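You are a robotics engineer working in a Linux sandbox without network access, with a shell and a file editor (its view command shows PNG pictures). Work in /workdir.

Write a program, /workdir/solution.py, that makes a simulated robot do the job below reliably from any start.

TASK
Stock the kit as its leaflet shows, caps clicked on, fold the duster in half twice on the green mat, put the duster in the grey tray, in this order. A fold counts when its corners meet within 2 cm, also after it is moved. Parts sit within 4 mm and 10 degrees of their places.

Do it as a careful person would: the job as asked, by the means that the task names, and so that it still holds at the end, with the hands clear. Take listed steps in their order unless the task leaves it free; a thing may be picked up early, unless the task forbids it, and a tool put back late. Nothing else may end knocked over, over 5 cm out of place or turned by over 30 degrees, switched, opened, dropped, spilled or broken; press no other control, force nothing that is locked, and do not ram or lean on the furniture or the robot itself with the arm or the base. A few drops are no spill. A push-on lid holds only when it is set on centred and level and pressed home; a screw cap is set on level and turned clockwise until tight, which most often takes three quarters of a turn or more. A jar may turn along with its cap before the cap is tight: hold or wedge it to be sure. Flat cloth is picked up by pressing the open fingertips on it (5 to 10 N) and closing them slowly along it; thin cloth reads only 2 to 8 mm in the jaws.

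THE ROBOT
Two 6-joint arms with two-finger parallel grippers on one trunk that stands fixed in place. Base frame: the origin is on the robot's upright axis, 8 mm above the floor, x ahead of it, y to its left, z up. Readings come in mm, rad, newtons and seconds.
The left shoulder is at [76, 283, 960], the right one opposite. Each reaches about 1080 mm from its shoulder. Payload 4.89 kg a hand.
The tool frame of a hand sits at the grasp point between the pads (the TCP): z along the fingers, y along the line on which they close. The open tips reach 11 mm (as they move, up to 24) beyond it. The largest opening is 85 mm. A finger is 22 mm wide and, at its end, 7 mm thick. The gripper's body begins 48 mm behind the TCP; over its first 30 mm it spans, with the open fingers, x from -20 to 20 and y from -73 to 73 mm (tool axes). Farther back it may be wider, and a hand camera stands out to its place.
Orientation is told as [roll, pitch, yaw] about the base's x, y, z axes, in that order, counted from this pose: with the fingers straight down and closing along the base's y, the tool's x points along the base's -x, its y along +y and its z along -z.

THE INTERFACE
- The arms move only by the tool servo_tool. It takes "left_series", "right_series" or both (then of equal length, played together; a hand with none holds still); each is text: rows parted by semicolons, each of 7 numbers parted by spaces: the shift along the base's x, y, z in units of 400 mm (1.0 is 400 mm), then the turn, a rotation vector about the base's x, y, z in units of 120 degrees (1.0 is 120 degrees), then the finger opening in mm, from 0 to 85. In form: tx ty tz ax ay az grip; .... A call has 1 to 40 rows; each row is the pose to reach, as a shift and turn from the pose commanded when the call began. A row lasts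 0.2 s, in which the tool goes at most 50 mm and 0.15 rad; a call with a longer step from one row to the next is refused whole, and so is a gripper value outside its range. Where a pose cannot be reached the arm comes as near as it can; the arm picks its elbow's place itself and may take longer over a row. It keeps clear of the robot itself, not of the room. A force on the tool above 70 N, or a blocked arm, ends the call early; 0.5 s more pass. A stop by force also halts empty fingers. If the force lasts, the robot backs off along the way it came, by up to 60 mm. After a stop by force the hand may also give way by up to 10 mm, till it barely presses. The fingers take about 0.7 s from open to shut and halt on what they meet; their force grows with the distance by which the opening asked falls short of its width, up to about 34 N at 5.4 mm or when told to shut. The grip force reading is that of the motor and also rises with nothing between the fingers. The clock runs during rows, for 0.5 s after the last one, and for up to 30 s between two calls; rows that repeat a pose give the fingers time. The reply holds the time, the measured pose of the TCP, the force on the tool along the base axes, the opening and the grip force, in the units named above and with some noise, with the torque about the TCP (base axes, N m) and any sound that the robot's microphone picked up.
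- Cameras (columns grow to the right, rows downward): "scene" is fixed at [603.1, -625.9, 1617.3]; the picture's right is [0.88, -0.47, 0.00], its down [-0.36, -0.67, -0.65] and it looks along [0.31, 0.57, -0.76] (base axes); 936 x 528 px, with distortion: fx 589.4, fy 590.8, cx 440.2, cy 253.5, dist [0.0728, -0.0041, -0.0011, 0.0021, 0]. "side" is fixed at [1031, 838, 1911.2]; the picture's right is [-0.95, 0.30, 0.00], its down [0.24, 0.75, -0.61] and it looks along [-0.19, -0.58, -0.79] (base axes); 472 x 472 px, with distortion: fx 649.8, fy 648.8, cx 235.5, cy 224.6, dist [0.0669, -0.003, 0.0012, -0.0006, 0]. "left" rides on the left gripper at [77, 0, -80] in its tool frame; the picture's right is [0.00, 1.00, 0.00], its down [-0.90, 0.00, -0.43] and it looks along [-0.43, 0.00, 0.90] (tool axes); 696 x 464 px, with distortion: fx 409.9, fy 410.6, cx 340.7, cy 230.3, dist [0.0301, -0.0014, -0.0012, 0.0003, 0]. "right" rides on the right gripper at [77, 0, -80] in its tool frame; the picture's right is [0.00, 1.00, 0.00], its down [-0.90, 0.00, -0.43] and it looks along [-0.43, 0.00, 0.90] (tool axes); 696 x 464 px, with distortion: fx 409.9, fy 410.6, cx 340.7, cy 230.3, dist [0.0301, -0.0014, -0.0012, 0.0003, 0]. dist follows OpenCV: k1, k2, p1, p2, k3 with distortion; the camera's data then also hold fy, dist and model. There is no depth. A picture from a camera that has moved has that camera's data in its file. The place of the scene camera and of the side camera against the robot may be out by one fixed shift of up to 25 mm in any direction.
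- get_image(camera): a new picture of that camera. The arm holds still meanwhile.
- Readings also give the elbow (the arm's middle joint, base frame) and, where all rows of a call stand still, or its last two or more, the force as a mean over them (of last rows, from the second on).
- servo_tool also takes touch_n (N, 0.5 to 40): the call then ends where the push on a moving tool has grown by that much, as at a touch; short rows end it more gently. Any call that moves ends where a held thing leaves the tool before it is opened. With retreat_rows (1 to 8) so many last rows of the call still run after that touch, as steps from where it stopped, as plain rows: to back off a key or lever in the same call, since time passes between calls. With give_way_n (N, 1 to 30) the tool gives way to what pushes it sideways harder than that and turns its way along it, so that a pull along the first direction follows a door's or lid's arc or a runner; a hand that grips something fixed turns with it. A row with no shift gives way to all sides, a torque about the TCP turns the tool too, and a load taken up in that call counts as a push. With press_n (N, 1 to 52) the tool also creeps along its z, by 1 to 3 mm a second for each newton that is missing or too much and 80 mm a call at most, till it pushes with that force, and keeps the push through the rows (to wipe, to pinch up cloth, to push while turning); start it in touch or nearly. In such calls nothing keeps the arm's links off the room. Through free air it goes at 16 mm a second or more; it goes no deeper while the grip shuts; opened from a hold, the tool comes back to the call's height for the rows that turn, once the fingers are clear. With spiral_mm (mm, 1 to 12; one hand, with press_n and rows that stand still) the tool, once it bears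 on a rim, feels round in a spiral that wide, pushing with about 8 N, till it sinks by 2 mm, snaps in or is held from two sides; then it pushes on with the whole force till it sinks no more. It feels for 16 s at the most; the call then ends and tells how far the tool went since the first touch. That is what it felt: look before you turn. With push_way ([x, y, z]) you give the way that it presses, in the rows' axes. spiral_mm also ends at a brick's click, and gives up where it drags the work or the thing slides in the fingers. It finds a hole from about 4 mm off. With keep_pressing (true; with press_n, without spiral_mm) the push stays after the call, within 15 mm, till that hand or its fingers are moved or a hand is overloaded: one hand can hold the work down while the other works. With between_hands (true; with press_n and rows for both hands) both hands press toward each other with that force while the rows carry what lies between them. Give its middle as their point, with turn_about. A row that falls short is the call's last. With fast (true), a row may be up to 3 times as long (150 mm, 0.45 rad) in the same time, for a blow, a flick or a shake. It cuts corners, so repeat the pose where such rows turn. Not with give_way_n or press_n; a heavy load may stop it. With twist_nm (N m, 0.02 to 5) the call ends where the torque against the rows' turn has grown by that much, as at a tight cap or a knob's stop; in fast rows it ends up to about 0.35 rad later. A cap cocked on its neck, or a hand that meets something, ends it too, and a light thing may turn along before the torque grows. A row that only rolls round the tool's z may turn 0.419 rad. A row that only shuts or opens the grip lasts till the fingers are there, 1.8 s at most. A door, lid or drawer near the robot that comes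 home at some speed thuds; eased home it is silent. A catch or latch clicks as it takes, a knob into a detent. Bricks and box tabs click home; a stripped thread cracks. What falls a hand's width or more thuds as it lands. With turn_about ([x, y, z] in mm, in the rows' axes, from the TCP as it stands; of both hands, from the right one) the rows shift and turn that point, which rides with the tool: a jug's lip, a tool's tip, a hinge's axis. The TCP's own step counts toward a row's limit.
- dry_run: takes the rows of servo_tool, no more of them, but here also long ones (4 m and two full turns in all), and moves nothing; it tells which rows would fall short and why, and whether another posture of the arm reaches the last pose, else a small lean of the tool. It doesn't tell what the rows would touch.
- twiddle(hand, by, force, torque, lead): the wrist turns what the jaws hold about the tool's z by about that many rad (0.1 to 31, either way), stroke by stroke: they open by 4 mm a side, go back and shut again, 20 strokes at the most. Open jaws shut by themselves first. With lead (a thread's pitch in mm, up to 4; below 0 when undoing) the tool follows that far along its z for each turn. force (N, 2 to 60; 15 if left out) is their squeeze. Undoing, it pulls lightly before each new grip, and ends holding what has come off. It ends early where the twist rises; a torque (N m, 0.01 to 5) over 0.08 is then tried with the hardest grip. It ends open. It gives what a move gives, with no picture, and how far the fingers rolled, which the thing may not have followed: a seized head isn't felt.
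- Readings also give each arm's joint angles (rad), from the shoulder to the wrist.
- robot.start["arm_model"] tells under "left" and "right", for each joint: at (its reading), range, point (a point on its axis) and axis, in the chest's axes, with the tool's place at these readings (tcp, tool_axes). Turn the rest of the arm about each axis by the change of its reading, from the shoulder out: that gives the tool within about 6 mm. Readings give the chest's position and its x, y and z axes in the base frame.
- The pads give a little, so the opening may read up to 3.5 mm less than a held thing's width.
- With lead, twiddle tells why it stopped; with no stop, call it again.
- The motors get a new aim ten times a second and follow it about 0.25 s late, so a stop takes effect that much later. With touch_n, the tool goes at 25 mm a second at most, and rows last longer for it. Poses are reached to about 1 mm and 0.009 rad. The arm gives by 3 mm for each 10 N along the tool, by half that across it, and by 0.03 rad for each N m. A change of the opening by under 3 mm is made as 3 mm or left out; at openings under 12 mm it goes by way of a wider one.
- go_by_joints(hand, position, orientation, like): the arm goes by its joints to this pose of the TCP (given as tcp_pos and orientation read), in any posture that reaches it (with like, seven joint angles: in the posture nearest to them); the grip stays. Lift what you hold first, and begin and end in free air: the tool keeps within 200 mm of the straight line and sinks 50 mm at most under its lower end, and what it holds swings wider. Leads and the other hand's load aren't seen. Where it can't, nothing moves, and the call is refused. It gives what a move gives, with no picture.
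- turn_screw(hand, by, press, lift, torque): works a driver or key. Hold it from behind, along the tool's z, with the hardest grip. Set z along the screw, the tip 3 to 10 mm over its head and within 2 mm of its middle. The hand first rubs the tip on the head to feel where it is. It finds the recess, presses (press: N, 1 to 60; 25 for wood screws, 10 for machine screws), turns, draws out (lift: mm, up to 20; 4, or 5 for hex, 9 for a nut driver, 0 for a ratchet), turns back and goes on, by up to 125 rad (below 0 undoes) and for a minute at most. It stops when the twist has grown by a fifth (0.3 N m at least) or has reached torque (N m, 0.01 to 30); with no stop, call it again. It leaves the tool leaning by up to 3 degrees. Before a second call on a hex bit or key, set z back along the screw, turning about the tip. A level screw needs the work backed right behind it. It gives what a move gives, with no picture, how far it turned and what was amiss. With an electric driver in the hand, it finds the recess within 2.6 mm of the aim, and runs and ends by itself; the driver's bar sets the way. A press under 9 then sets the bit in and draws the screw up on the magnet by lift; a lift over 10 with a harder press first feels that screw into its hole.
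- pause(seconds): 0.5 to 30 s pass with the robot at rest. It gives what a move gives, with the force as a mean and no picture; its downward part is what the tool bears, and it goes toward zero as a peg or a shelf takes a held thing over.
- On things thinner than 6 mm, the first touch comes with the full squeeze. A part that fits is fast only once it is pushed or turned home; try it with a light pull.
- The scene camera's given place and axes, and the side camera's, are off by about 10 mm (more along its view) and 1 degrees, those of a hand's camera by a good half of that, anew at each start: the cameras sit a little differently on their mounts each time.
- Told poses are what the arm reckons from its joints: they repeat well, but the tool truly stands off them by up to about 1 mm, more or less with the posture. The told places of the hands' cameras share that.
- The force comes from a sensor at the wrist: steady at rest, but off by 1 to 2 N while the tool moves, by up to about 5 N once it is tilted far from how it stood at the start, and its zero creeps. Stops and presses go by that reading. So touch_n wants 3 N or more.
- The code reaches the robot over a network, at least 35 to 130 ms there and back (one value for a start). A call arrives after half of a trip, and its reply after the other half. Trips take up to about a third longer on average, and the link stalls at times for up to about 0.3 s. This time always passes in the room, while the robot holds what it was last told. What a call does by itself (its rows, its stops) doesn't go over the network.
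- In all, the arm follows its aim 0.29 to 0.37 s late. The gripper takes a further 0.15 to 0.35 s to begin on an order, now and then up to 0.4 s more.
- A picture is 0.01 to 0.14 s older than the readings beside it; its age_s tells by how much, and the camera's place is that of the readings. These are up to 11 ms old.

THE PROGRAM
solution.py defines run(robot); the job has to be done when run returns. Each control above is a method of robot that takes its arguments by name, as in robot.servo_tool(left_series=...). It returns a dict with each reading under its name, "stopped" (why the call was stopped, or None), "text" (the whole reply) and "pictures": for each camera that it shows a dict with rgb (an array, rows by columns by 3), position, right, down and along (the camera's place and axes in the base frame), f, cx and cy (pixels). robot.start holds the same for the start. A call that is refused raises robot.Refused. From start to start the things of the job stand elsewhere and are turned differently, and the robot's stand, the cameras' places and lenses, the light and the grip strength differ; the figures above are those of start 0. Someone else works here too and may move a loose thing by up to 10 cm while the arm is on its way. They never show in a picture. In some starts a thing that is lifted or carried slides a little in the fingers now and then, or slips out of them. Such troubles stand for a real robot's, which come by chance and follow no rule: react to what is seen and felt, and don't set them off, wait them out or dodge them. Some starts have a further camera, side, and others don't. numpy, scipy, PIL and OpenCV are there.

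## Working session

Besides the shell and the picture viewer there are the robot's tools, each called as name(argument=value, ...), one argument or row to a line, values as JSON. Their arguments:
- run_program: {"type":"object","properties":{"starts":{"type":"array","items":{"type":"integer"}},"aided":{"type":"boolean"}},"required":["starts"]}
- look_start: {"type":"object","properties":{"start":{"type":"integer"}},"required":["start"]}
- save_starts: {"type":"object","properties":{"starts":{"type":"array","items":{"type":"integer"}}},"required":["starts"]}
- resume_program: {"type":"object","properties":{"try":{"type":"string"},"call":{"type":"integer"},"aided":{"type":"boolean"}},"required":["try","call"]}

Start 0 reads:
time_s: 0.0
left_tcp_pos: [561.1, 341.8, 1066.9]
left_orientation: [0.0, 0.002, 0.0]
left_ft_force: [0.0, 0.0, 0.0]
left_torque: [0.0, 0.0, 0.0]
left_gripper_width: 85.3
left_gripper_force: 0.0
left_joint angles: [-0.113, 0.012, 0.0, 1.754, 1.765, 1.571, -0.113]
left_elbow: [65.9, 414.0, 1385.1]
right_tcp_pos: [541.6, -145.0, 991.6]
right_orientation: [0.0, 0.0, 0.0]
right_ft_force: [0.0, 0.0, 0.0]
right_torque: [0.0, 0.0, 0.0]
right_gripper_width: 85.3
right_gripper_force: 0.0
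right_joint angles: [0.276, 0.175, 0.0, 1.775, 1.95, 1.571, 0.276]
right_elbow: [129.0, -392.9, 1379.0]
chest position: [-0.1, -0.2, 960.0]
chest axes: [[1.0, 0.0, 0.0], [0.0, 1.0, 0.0], [0.0, 0.0, 1.0]]
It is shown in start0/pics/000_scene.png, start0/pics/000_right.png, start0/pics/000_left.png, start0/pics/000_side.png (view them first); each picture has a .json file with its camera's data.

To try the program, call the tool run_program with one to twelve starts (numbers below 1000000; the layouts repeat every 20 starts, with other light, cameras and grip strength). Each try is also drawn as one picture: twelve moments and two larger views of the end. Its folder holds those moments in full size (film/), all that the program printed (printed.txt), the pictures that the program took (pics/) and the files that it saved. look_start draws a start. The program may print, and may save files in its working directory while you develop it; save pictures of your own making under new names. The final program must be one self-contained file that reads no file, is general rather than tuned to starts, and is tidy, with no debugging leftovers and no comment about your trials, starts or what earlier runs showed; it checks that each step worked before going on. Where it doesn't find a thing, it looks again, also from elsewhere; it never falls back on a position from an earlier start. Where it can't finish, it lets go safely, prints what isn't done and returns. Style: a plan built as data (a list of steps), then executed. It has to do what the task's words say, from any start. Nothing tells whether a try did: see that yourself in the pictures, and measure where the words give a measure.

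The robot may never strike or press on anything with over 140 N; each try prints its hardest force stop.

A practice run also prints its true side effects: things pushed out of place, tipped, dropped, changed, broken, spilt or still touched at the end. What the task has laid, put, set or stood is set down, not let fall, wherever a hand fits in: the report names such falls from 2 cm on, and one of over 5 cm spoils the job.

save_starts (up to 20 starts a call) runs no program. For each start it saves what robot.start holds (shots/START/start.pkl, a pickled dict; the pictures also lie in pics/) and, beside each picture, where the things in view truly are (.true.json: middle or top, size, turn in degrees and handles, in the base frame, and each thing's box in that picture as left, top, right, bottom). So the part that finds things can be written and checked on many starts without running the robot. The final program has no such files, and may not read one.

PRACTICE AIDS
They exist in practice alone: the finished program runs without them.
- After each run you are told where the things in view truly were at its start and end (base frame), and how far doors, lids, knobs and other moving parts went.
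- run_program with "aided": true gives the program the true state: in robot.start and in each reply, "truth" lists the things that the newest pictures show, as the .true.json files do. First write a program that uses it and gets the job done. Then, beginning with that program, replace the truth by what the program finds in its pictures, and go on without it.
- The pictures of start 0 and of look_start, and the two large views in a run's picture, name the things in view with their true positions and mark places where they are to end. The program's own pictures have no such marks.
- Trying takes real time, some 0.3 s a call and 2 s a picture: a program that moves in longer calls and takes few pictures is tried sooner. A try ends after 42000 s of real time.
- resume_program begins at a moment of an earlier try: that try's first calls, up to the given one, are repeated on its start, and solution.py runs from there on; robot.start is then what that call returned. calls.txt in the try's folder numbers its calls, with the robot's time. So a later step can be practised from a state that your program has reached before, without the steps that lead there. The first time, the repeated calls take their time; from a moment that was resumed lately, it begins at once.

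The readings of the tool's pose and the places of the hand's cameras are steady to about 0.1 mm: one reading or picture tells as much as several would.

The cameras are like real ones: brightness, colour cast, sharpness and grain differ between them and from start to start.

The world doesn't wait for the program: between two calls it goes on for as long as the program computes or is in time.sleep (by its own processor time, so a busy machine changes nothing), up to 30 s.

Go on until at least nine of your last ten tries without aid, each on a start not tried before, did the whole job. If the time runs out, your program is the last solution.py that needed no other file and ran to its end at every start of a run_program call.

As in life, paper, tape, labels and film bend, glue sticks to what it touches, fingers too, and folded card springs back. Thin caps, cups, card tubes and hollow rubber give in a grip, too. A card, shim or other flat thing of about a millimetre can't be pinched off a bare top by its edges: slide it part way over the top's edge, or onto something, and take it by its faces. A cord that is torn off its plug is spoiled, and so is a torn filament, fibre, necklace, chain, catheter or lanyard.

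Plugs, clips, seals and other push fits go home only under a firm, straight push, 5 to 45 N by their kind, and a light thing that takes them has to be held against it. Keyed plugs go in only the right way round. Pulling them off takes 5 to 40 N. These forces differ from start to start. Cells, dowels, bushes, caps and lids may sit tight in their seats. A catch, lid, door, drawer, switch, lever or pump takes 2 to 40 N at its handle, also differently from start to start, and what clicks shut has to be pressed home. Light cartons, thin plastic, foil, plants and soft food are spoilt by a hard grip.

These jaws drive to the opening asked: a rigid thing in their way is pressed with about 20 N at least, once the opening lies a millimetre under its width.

```bash
cd /workdir; ls -laR . | head -50; cat start0/pics/*.json | head -150; nproc; free -g
```

```text
.:
total 16
drwxr-xr-x  4 agent agent 4096 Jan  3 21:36 .
drwxr-xr-x 22 root  root  4096 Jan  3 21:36 ..
drwxr-xr-x  2 agent agent 4096 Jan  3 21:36 pics
drwxr-xr-x  3 agent agent 4096 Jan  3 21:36 start0

./pics:
total 8
drwxr-xr-x 2 agent agent 4096 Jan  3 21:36 .
drwxr-xr-x 4 agent agent 4096 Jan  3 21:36 ..

./start0:
total 12
drwxr-xr-x 3 agent agent 4096 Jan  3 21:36 .
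drwxr-xr-x 4 agent agent 4096 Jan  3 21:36 ..
drwxr-xr-x 2 agent agent 4096 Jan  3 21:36 pics

./start0/pics:
total 2088
drwxr-xr-x 2 agent agent   4096 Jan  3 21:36 .
drwxr-xr-x 3 agent agent   4096 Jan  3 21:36 ..
-rw-r--r-- 1 agent agent    273 Jan  1  1970 000_left.json
-rw-r--r-- 1 agent agent 582596 Jan  1  1970 000_left.png
-rw-r--r-- 1 agent agent    272 Jan  1  1970 000_right.json
-rw-r--r-- 1 agent agent 454007 Jan  1  1970 000_right.png
-rw-r--r-- 1 agent agent    276 Jan  1  1970 000_scene.json
-rw-r--r-- 1 agent agent 676709 Jan  1  1970 000_scene.png
-rw-r--r-- 1 agent agent    275 Jan  1  1970 000_side.json
-rw-r--r-- 1 agent agent 391930 Jan  1  1970 000_side.png
{"position": [484.3, 341.2, 1147.7], "right": [0.0011, 1.0, 0.0001], "down": [0.9029, -0.0011, 0.4296], "along": [0.4296, -0.0003, -0.9029], "f": 409.9, "cx": 340.7, "cy": 230.3, "fy": 410.6, "dist": [0.0301, -0.0014, -0.0012, 0.0003, 0], "model": "radial", "age_s": 0.038}{"position": [465.2, -145.5, 1072.3], "right": [0.001, 1.0, 0.0011], "down": [0.9024, -0.0014, 0.4309], "along": [0.4309, 0.0005, -0.9024], "f": 409.9, "cx": 340.7, "cy": 230.3, "fy": 410.6, "dist": [0.0301, -0.0014, -0.0012, 0.0003, 0], "model": "radial", "age_s": 0.016}{"position": [603.1, -625.9, 1617.3], "right": [0.8817, -0.4718, 0.0], "down": [-0.3577, -0.6686, -0.6519], "along": [0.3076, 0.5748, -0.7583], "f": 589.4, "cx": 440.2, "cy": 253.5, "fy": 590.8, "dist": [0.0728, -0.0041, -0.0011, 0.0021, 0], "model": "radial", "age_s": 0.088}{"position": [1031.0, 838.0, 1911.2], "right": [-0.9525, 0.3044, 0.0], "down": [0.2404, 0.7523, -0.6134], "along": [-0.1867, -0.5843, -0.7897], "f": 649.8, "cx": 235.5, "cy": 224.6, "fy": 648.8, "dist": [0.0669, -0.003, 0.0012, -0.0006, 0], "model": "radial", "age_s": 0.047}2
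               total        used        free      shared  buff/cache   available
Mem:               3           0           3           0           0           3
Swap:              0           0           0
```

View /workdir/start0/pics/000_scene.png

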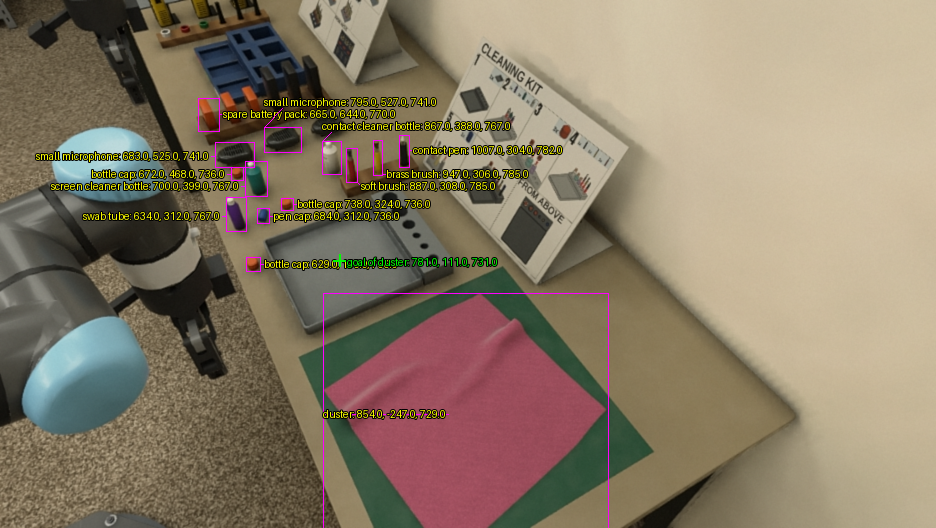

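View /workdir/start0/pics/000_right.png

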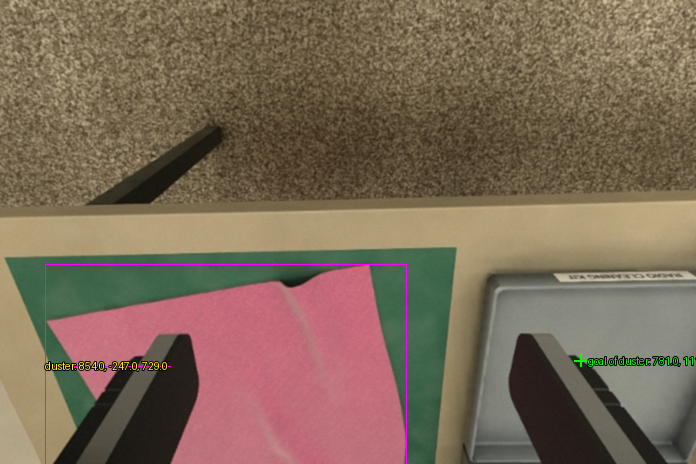

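View /workdir/start0/pics/000_left.png

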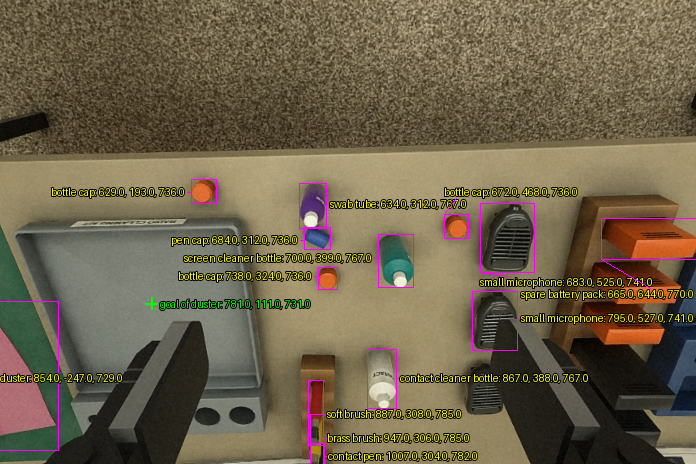

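View /workdir/start0/pics/000_side.png

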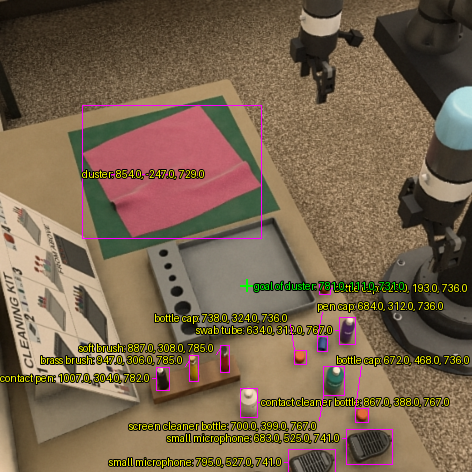

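save_starts(
  starts=[0,1,2,3,4,5,6,7,8,9,10,11,12,13,14,15,16,17,18,19],
)

```text
shots/0: start.pkl, pics/000_scene.true.json, pics/000_right.true.json, pics/000_left.true.json, pics/000_side.true.json
shots/1: start.pkl, pics/000_scene.true.json, pics/000_right.true.json, pics/000_left.true.json, pics/000_side.true.json
shots/2: start.pkl, pics/000_scene.true.json, pics/000_right.true.json, pics/000_left.true.json, pics/000_side.true.json
shots/3: start.pkl, pics/000_scene.true.json, pics/000_right.true.json, pics/000_left.true.json, pics/000_side.true.json
shots/4: start.pkl, pics/000_scene.true.json, pics/000_right.true.json, pics/000_left.true.json, pics/000_side.true.json
shots/5: start.pkl, pics/000_scene.true.json, pics/000_right.true.json, pics/000_left.true.json, pics/000_side.true.json
shots/6: start.pkl, pics/000_scene.true.json, pics/000_right.true.json, pics/000_left.true.json, pics/000_side.true.json
shots/7: start.pkl, pics/000_scene.true.json, pics/000_right.true.json, pics/000_left.true.json, pics/000_side.true.json
shots/8: start.pkl, pics/000_scene.true.json, pics/000_right.true.json, pics/000_left.true.json, pics/000_side.true.json
shots/9: start.pkl, pics/000_scene.true.json, pics/000_right.true.json, pics/000_left.true.json, pics/000_side.true.json
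shots/10: start.pkl, pics/000_scene.true.json, pics/000_right.true.json, pics/000_left.true.json, pics/000_side.true.json
shots/11: start.pkl, pics/000_scene.true.json, pics/000_right.true.json, pics/000_left.true.json, pics/000_side.true.json
shots/12: start.pkl, pics/000_scene.true.json, pics/000_right.true.json, pics/000_left.true.json, pics/000_side.true.json
shots/13: start.pkl, pics/000_scene.true.json, pics/000_right.true.json, pics/000_left.true.json, pics/000_side.true.json
shots/14: start.pkl, pics/000_scene.true.json, pics/000_right.true.json, pics/000_left.true.json, pics/000_side.true.json
shots/15: start.pkl, pics/000_scene.true.json, pics/000_right.true.json, pics/000_left.true.json, pics/000_side.true.json
shots/16: start.pkl, pics/000_scene.true.json, pics/000_right.true.json, pics/000_left.true.json, pics/000_side.true.json
shots/17: start.pkl, pics/000_scene.true.json, pics/000_right.true.json, pics/000_left.true.json, pics/000_side.true.json
shots/18: start.pkl, pics/000_scene.true.json, pics/000_right.true.json, pics/000_left.true.json, pics/000_side.true.json
shots/19: start.pkl, pics/000_scene.true.json, pics/000_right.true.json, pics/000_left.true.json, pics/000_side.true.json
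```

```bash
cd /workdir; ls -R shots/0; cat shots/0/pics/000_scene.true.json; echo; python3 -c "
import pickle
d=pickle.load(open('shots/0/start.pkl','rb'))
for k,v in d.items():
    if k=='pictures':
        for c,p in v.items():
            print(c,{a:(b if a!='rgb' else b.shape) for a,b in p.items()})
    else: print(k,repr(v))
"; python3 -V; pip list 2>/dev/null
```

```text
shots/0:
pics
start.pkl

shots/0/pics:
000_left.json
000_left.png
000_left.true.json
000_right.json
000_right.png
000_right.true.json
000_scene.json
000_scene.png
000_scene.true.json
000_side.json
000_side.png
000_side.true.json
{"time_s": 0.0, "things": [{"name": "contact cleaner bottle", "centre": [867.0, 388.0, 767.0], "size": [32.0, 32.0, 80.0], "yaw": -110.0, "tilt": 0, "foot_top_z": [727.0, 807.0], "box": [322, 141, 341, 174]}, {"name": "screen cleaner bottle", "centre": [700.0, 399.0, 767.0], "size": [32.0, 32.0, 80.0], "yaw": 166.0, "tilt": 0, "foot_top_z": [727.0, 807.0], "box": [245, 161, 267, 196]}, {"name": "swab tube", "centre": [634.0, 312.0, 767.0], "size": [24.0, 24.0, 80.0], "yaw": -170.0, "tilt": 0, "foot_top_z": [727.0, 807.0], "box": [226, 197, 246, 231]}, {"name": "soft brush", "centre": [887.0, 308.0, 785.0], "size": [14.0, 14.0, 104.0], "yaw": -92.0, "tilt": 0, "foot_top_z": [733.0, 837.0], "box": [346, 148, 357, 182]}, {"name": "brass brush", "centre": [947.0, 306.0, 785.0], "size": [14.0, 14.0, 104.0], "yaw": -92.0, "tilt": 0, "foot_top_z": [733.0, 837.0], "box": [373, 140, 382, 175]}, {"name": "contact pen", "centre": [1007.0, 304.0, 782.0], "size": [18.0, 18.0, 98.0], "yaw": -92.0, "tilt": 0, "foot_top_z": [733.0, 831.0], "box": [399, 135, 409, 167]}, {"name": "bottle cap", "centre": [629.0, 193.0, 736.0], "size": [22.0, 22.0, 18.0], "yaw": 13.0, "tilt": 0, "foot_top_z":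 [727.0, 745.0], "box": [246, 257, 260, 271]}, {"name": "bottle cap", "centre": [672.0, 468.0, 736.0], "size": [22.0, 22.0, 18.0], "yaw": 161.0, "tilt": 0, "foot_top_z": [727.0, 745.0], "box": [231, 167, 243, 180]}, {"name": "bottle cap", "centre": [738.0, 324.0, 736.0], "size": [22.0, 22.0, 18.0], "yaw": 155.0, "tilt": 0, "foot_top_z": [727.0, 745.0], "box": [281, 198, 293, 210]}, {"name": "pen cap", "centre": [684.0, 312.0, 736.0], "size": [18.0, 18.0, 25.0], "yaw": -120.0, "tilt": 90, "foot_top_z": [727.0, 745.0], "box": [257, 208, 269, 223]}, {"name": "duster", "centre": [854.0, -247.0, 729.0], "corners": [[657.0, -123.0, 729.0], [721.0, -444.0, 728.0], [1047.0, -366.0, 728.0], [986.0, -71.0, 728.0]], "top_z": 749.0, "own_corners": [[657.0, -123.0, 729.0], [721.0, -444.0, 728.0], [1047.0, -366.0, 728.0], [986.0, -71.0, 728.0]], "lies_open": 0.97, "box": [323, 293, 608, 531]}, {"name": "green mat", "top": [854.0, -247.0, 727.0], "size": [420.0, 420.0], "yaw": -89.0}, {"name": "grey tray", "top": [781.0, 111.0, 731.0], "size": [228.0, 222.0], "yaw": -89.0}, {"name": "small microphone", "centre": [683.0, 525.0, 741.0], "size": [49.0, 79.0, 30.0], "yaw": -92.0, "tilt": 0, "foot_top_z": [727.0, 756.0], "box": [215, 142, 254, 167]}, {"name": "spare battery pack", "centre": [665.0, 644.0, 770.0], "size": [56.0, 20.0, 74.0], "yaw": -89.0, "tilt": 0, "foot_top_z": [733.0, 807.0], "box": [198, 98, 219, 131]}, {"name": "small microphone", "centre": [795.0, 527.0, 741.0], "size": [49.0, 79.0, 30.0], "yaw": -87.0, "tilt": 0, "foot_top_z": [727.0, 756.0], "box": [264, 127, 301, 152]}]}
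stopped None
text 'time_s: 0.0\nleft_tcp_pos: [561.1, 341.8, 1066.9]\nleft_orientation: [0.0, 0.002, 0.0]\nleft_ft_force: [0.0, 0.0, 0.0]\nleft_torque: [0.0, 0.0, 0.0]\nleft_gripper_width: 85.3\nleft_gripper_force: 0.0\nleft_joint angles: [-0.113, 0.012, 0.0, 1.754, 1.765, 1.571, -0.113]\nleft_elbow: [65.9, 414.0, 1385.1]\nright_tcp_pos: [541.6, -145.0, 991.6]\nright_orientation: [0.0, 0.0, 0.0]\nright_ft_force: [0.0, 0.0, 0.0]\nright_torque: [0.0, 0.0, 0.0]\nright_gripper_width: 85.3\nright_gripper_force: 0.0\nright_joint angles: [0.276, 0.175, 0.0, 1.775, 1.95, 1.571, 0.276]\nright_elbow: [129.0, -392.9, 1379.0]\nchest position: [-0.1, -0.2, 960.0]\nchest axes: [[1.0, 0.0, 0.0], [0.0, 1.0, 0.0], [0.0, 0.0, 1.0]]'
time_s 0.0
left_tcp_pos [561.1, 341.8, 1066.9]
left_orientation [0.0, 0.002, 0.0]
left_ft_force [0.0, 0.0, 0.0]
left_torque [0.0, 0.0, 0.0]
left_gripper_width 85.3
left_gripper_force 0.0
left_joint angles [-0.113, 0.012, 0.0, 1.754, 1.765, 1.571, -0.113]
left_elbow [65.9, 414.0, 1385.1]
right_tcp_pos [541.6, -145.0, 991.6]
right_orientation [0.0, 0.0, 0.0]
right_ft_force [0.0, 0.0, 0.0]
right_torque [0.0, 0.0, 0.0]
right_gripper_width 85.3
right_gripper_force 0.0
right_joint angles [0.276, 0.175, 0.0, 1.775, 1.95, 1.571, 0.276]
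right_elbow [129.0, -392.9, 1379.0]
chest position [-0.1, -0.2, 960.0]
chest axes [[1.0, 0.0, 0.0], [0.0, 1.0, 0.0], [0.0, 0.0, 1.0]]
scene {'position': array([ 603.1, -625.9, 1617.3]), 'right': array([ 0.8817, -0.4718,  0.    ]), 'down': array([-0.3577, -0.6686, -0.6519]), 'along': array([ 0.3076,  0.5748, -0.7583]), 'f': 589.4, 'cx': 440.2, 'cy': 253.5, 'fy': 590.8, 'dist': array([ 0.0728, -0.0041, -0.0011,  0.0021,  0.    ]), 'model': 'radial', 'age_s': 0.088, 'rgb': (528, 936, 3)}
right {'position': array([ 465.2, -145.5, 1072.3]), 'right': array([0.001 , 1.    , 0.0011]), 'down': array([ 0.9024, -0.0014,  0.4309]), 'along': array([ 4.309e-01,  5.000e-04, -9.024e-01]), 'f': 409.9, 'cx': 340.7, 'cy': 230.3, 'fy': 410.6, 'dist': array([ 0.0301, -0.0014, -0.0012,  0.0003,  0.    ]), 'model': 'radial', 'age_s': 0.016, 'rgb': (464, 696, 3)}
left {'position': array([ 484.3,  341.2, 1147.7]), 'right': array([1.1e-03, 1.0e+00, 1.0e-04]), 'down': array([ 0.9029, -0.0011,  0.4296]), 'along': array([ 4.296e-01, -3.000e-04, -9.029e-01]), 'f': 409.9, 'cx': 340.7, 'cy': 230.3, 'fy': 410.6, 'dist': array([ 0.0301, -0.0014, -0.0012,  0.0003,  0.    ]), 'model': 'radial', 'age_s': 0.038, 'rgb': (464, 696, 3)}
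side {'position': array([1031. ,  838. , 1911.2]), 'right': array([-0.9525,  0.3044,  0.    ]), 'down': array([ 0.2404,  0.7523, -0.6134]), 'along': array([-0.1867, -0.5843, -0.7897]), 'f': 649.8, 'cx': 235.5, 'cy': 224.6, 'fy': 648.8, 'dist': array([ 0.0669, -0.003 ,  0.0012, -0.0006,  0.    ]), 'model': 'radial', 'age_s': 0.047, 'rgb': (472, 472, 3)}
arm_model {'left': {'at': [-0.11275, 0.01222, 0.0, 1.75371, 1.7647, 1.57027, -0.11292], 'range': [[-2.96706, 2.96706], [-1.65806, 1.95477], [0.0, 0.0], [0.03491, 2.86234], [-1.15192, 4.76475], [-2.96706, 2.96706], [-3.05433, 3.05433]], 'point': [[60.0, 420.0, 0.0], [75.5, 282.9, 0.0], [75.5, 282.9, 0.0], [65.9, 413.6, 425.0], [448.0, 456.9, 349.0], [462.3, 330.7, 349.0], [561.6, 341.9, 248.9]], 'axis': [[0.0, 0.0, -1.0], [-0.1126, 0.9936, 0.0], [0.0, 0.0, 0.0], [-0.1126, 0.9936, 0.0], [0.1126, -0.9936, 0.0], [0.9936, 0.1126, -0.0011], [0.0011, 0.0006, 1.0]], 'slides': [False, False, False, False, False, False, False], 'tcp': [561.4, 341.8, 106.8], 'tool_axes': [[-1.0, 0.0002, 0.0011], [0.0002, 1.0, -0.0006], [-0.0011, -0.0006, -1.0]]}, 'right': {'at': [0.27506, 0.17471, 0.0, 1.77465, 1.94971, 1.5708, 0.27506], 'range': [[-2.96706, 2.96706], [-1.65806, 1.95477], [0.0, 0.0], [0.03491, 2.86234], [-1.15192, 4.76475], [-2.96706, 2.96706], [-3.05433, 3.05433]], 'point': [[60.0, -420.0, 0.0], [22.5, -287.2, 0.0], [22.5, -287.2, 0.0], [129.2, -393.2, 418.5], [479.8, -294.3, 273.6], [445.3, -172.1, 273.6], [541.5, -144.9, 173.6]], 'axis': [[0.0, 0.0, 1.0], [-0.2716, 0.9624, 0.0], [0.0, 0.0, 0.0], [-0.2716, 0.9624, 0.0], [0.2716, -0.9624, 0.0], [-0.9624, -0.2716, -0.0002], [0.0002, 0.0001, -1.0]], 'slides': [False, False, False, False, False, False, False], 'tcp': [541.6, -144.9, 31.6], 'tool_axes': [[-1.0, 0.0, -0.0002], [0.0, 1.0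, 0.0001], [0.0002, 0.0001, -1.0]]}}
Python 3.13.15
```

```bash
cd /workdir; python3 -c "
import cv2, numpy, scipy, PIL; print(cv2.__version__, numpy.__version__, scipy.__version__, PIL.__version__)
import importlib
for m in ['matplotlib','sklearn','skimage','torch','mujoco']:
    try: importlib.import_module(m); print(m,'yes')
    except Exception as e: print(m,'no')
"
mkdir -p dev v; cat > dev/mont.py <<'E'
import cv2,sys,numpy as np
def mont(ims,cols,w=None,labels=None):
    w=w or max(i.shape[1] for i in ims)
    ims=[cv2.resize(i,(w,int(i.shape[0]*w/i.shape[1])),interpolation=cv2.INTER_AREA if w<i.shape[1] else cv2.INTER_CUBIC) for i in ims]
    h=max(i.shape[0] for i in ims)
    rows=(len(ims)+cols-1)//cols
    out=np.zeros((rows*h,cols*w,3),np.uint8)
    for k,i in enumerate(ims):
        if i.ndim==2: i=cv2.cvtColor(i,cv2.COLOR_GRAY2BGR)
        i=i.copy()
        if labels: cv2.putText(i,str(labels[k]),(4,18),0,0.6,(0,255,255),2)
        out[(k//cols)*h:(k//cols)*h+i.shape[0],(k%cols)*w:(k%cols+1)*w]=i
    return out
if __name__=='__main__':
    out,cols,w=sys.argv[1],int(sys.argv[2]),int(sys.argv[3])
    fs=sys.argv[4:]
    cv2.imwrite(out,mont([cv2.imread(f) for f in fs],cols,w,['/'.join(f.split('/')[-3:]).replace('/pics','').replace('.png','') for f in fs]))
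E
python3 dev/mont.py v/a.png 3 640 $(for i in 0 1 2 3 4 5 6 7 8 9; do echo shots/$i/pics/000_scene.png; done)
python3 dev/mont.py v/b.png 3 640 $(for i in 10 11 12 13 14 15 16 17 18 19; do echo shots/$i/pics/000_scene.png; done)
python3 - <<'E'
import json,pickle
for s in range(20):
    d=pickle.load(open(f'shots/{s}/start.pkl','rb'))
    print('==',s,d['left_tcp_pos'],d['right_tcp_pos'],d['chest position'],{c:(p['rgb'].shape[:2],p['f']) for c,p in d['pictures'].items()}, d['pictures']['scene']['position'], d['pictures']['side']['position'])
E
```

```text
4.12.0 2.3.5 1.16.1 12.3.0
matplotlib no
sklearn no
skimage no
torch no
mujoco yes
== 0 [561.1, 341.8, 1066.9] [541.6, -145.0, 991.6] [-0.1, -0.2, 960.0] {'scene': ((528, 936), 589.4), 'right': ((464, 696), 409.9), 'left': ((464, 696), 409.9), 'side': ((472, 472), 649.8)} [ 603.1 -625.9 1617.3] [1031.   838.  1911.2]
== 1 [595.7, 517.4, 1035.3] [632.3, -95.5, 1000.2] [0.0, 0.0, 959.9] {'scene': ((528, 936), 723.7), 'right': ((464, 696), 409.9), 'left': ((464, 696), 409.9), 'side': ((472, 472), 354.0)} [ 753.7 1022.6 1824.2] [ 435.7  216.5 1874.7]
== 2 [601.4, 499.8, 1046.2] [550.4, -106.6, 1017.0] [0.1, 0.0, 959.9] {'scene': ((528, 936), 712.8), 'right': ((464, 696), 409.9), 'left': ((464, 696), 409.9), 'side': ((472, 472), 314.8)} [ 506.1 1151.9 1665.8] [1050.2  584.1 1646.9]
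== 3 [685.3, 277.4, 1044.9] [566.2, -280.8, 992.9] [-0.0, 0.2, 960.0] {'scene': ((528, 936), 723.7), 'right': ((464, 696), 409.9), 'left': ((464, 696), 409.9), 'side': ((472, 472), 455.3)} [  33.  -633.  1945.8] [ 937.6  581.8 1539.8]
== 4 [482.0, 493.1, 1075.0] [560.4, 1.8, 1047.2] [0.1, 0.1, 960.0] {'scene': ((528, 936), 629.9), 'right': ((464, 696), 409.9), 'left': ((464, 696), 409.9), 'side': ((472, 472), 649.8)} [ -70.8  719.4 1373.1] [  -23.  -1727.4  1963.3]
== 5 [398.7, 509.0, 1055.2] [560.8, 6.2, 987.9] [-0.0, 0.1, 959.9] {'scene': ((528, 936), 723.7), 'right': ((464, 696), 409.9), 'left': ((464, 696), 409.9), 'side': ((472, 472), 649.8)} [-145.8  829.9 1371.3] [-668.2 1228.9 1731.8]
== 6 [527.0, 288.4, 1034.6] [651.0, -158.5, 1022.5] [-0.1, -0.0, 959.9] {'scene': ((528, 936), 723.7), 'right': ((464, 696), 409.9), 'left': ((464, 696), 409.9), 'side': ((472, 472), 592.5)} [ 229.3  904.1 1723. ] [1017.1  988.7 1720.9]
== 7 [633.3, 282.5, 1071.5] [545.4, -128.8, 1066.6] [0.1, -0.0, 960.1] {'scene': ((528, 936), 493.2), 'right': ((464, 696), 409.9), 'left': ((464, 696), 409.9), 'side': ((472, 472), 629.3)} [1067.1  672.3 1557. ] [ 453.5  860.7 1887.8]
== 8 [631.3, 370.4, 1056.1] [553.9, -86.1, 1035.0] [0.0, -0.1, 960.0] {'scene': ((528, 936), 571.5), 'right': ((464, 696), 409.9), 'left': ((464, 696), 409.9), 'side': ((472, 472), 405.6)} [ 923.8  703.1 1466.4] [ 256.3 -745.  1466.5]
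== 9 [485.5, 544.6, 989.9] [649.3, -56.7, 1002.8] [-0.1, 0.0, 960.0] {'scene': ((528, 936), 723.7), 'right': ((464, 696), 409.9), 'left': ((464, 696), 409.9), 'side': ((472, 472), 649.8)} [ 246.2 -611.8 1378.4] [ 282.3 1188.5 1555.2]
== 10 [537.1, 160.3, 1091.9] [593.9, -260.1, 995.4] [0.2, -0.1, 960.1] {'scene': ((528, 936), 600.2), 'right': ((464, 696), 409.9), 'left': ((464, 696), 409.9), 'side': ((472, 472), 649.8)} [ 515.1  674.1 1443.3] [ 427.  1304.7 1839.4]
== 11 [393.4, 512.9, 1063.8] [473.0, 36.1, 1076.9] [0.1, 0.1, 960.0] {'scene': ((528, 936), 723.7), 'right': ((464, 696), 409.9), 'left': ((464, 696), 409.9), 'side': ((472, 472), 487.5)} [-327.7 1236.3 1844.7] [ 681.3  965.  1462.7]
== 12 [480.2, 375.0, 1014.2] [600.7, -103.6, 1053.0] [-0.1, 0.1, 960.2] {'scene': ((528, 936), 575.5), 'right': ((464, 696), 409.9), 'left': ((464, 696), 409.9), 'side': ((472, 472), 649.8)} [ 704.8  905.2 1468.3] [ -61.7  930.7 1673.5]
== 13 [634.2, 401.5, 1059.3] [585.2, -179.5, 1054.3] [-0.1, 0.1, 960.0] {'scene': ((528, 936), 493.3), 'right': ((464, 696), 409.9), 'left': ((464, 696), 409.9), 'side': ((472, 472), 649.8)} [ 840.2  750.  1533.2] [ 399.5 1137.3 2145.2]
== 14 [697.2, 259.3, 1028.7] [612.4, -266.3, 1040.9] [0.0, -0.0, 960.1] {'scene': ((528, 936), 723.7), 'right': ((464, 696), 409.9), 'left': ((464, 696), 409.9), 'side': ((472, 472), 394.6)} [ 175.9  707.1 1405. ] [1115.9  577.8 1404.3]
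== 15 [500.2, 252.2, 1067.6] [713.7, -285.1, 981.4] [-0.1, 0.2, 959.8] {'scene': ((528, 936), 531.1), 'right': ((464, 696), 409.9), 'left': ((464, 696), 409.9), 'side': ((472, 472), 591.0)} [ 593.3  764.5 1422.6] [ 307.9  616.6 1961. ]
== 16 [630.9, 372.7, 1068.6] [542.2, -141.9, 1038.1] [0.1, -0.0, 960.0] {'scene': ((528, 936), 478.3), 'right': ((464, 696), 409.9), 'left': ((464, 696), 409.9), 'side': ((472, 472), 379.5)} [ 598.9  585.6 1702.2] [ 919.3 -548.1 1700.2]
== 17 [514.7, 334.6, 986.5] [585.0, -124.3, 979.6] [0.1, -0.0, 960.0] {'scene': ((528, 936), 548.0), 'right': ((464, 696), 409.9), 'left': ((464, 696), 409.9), 'side': ((472, 472), 624.5)} [ 444.2  690.3 1516.7] [1071.8  981.9 1744.6]
== 18 [560.4, 579.7, 1073.7] [555.3, 78.9, 1034.6] [0.1, -0.0, 959.9] {'scene': ((528, 936), 631.2), 'right': ((464, 696), 409.9), 'left': ((464, 696), 409.9), 'side': ((472, 472), 649.8)} [ 104.7  893.7 1402.2] [ 347.4 -892.5 1584. ]
== 19 [627.7, 347.4, 1000.1] [641.7, -95.3, 1000.9] [0.0, -0.0, 959.8] {'scene': ((528, 936), 723.7), 'right': ((464, 696), 409.9), 'left': ((464, 696), 409.9), 'side': ((472, 472), 394.1)} [ 280.4 1096.9 1605.7] [1036.2  821.7 1417.4]
```

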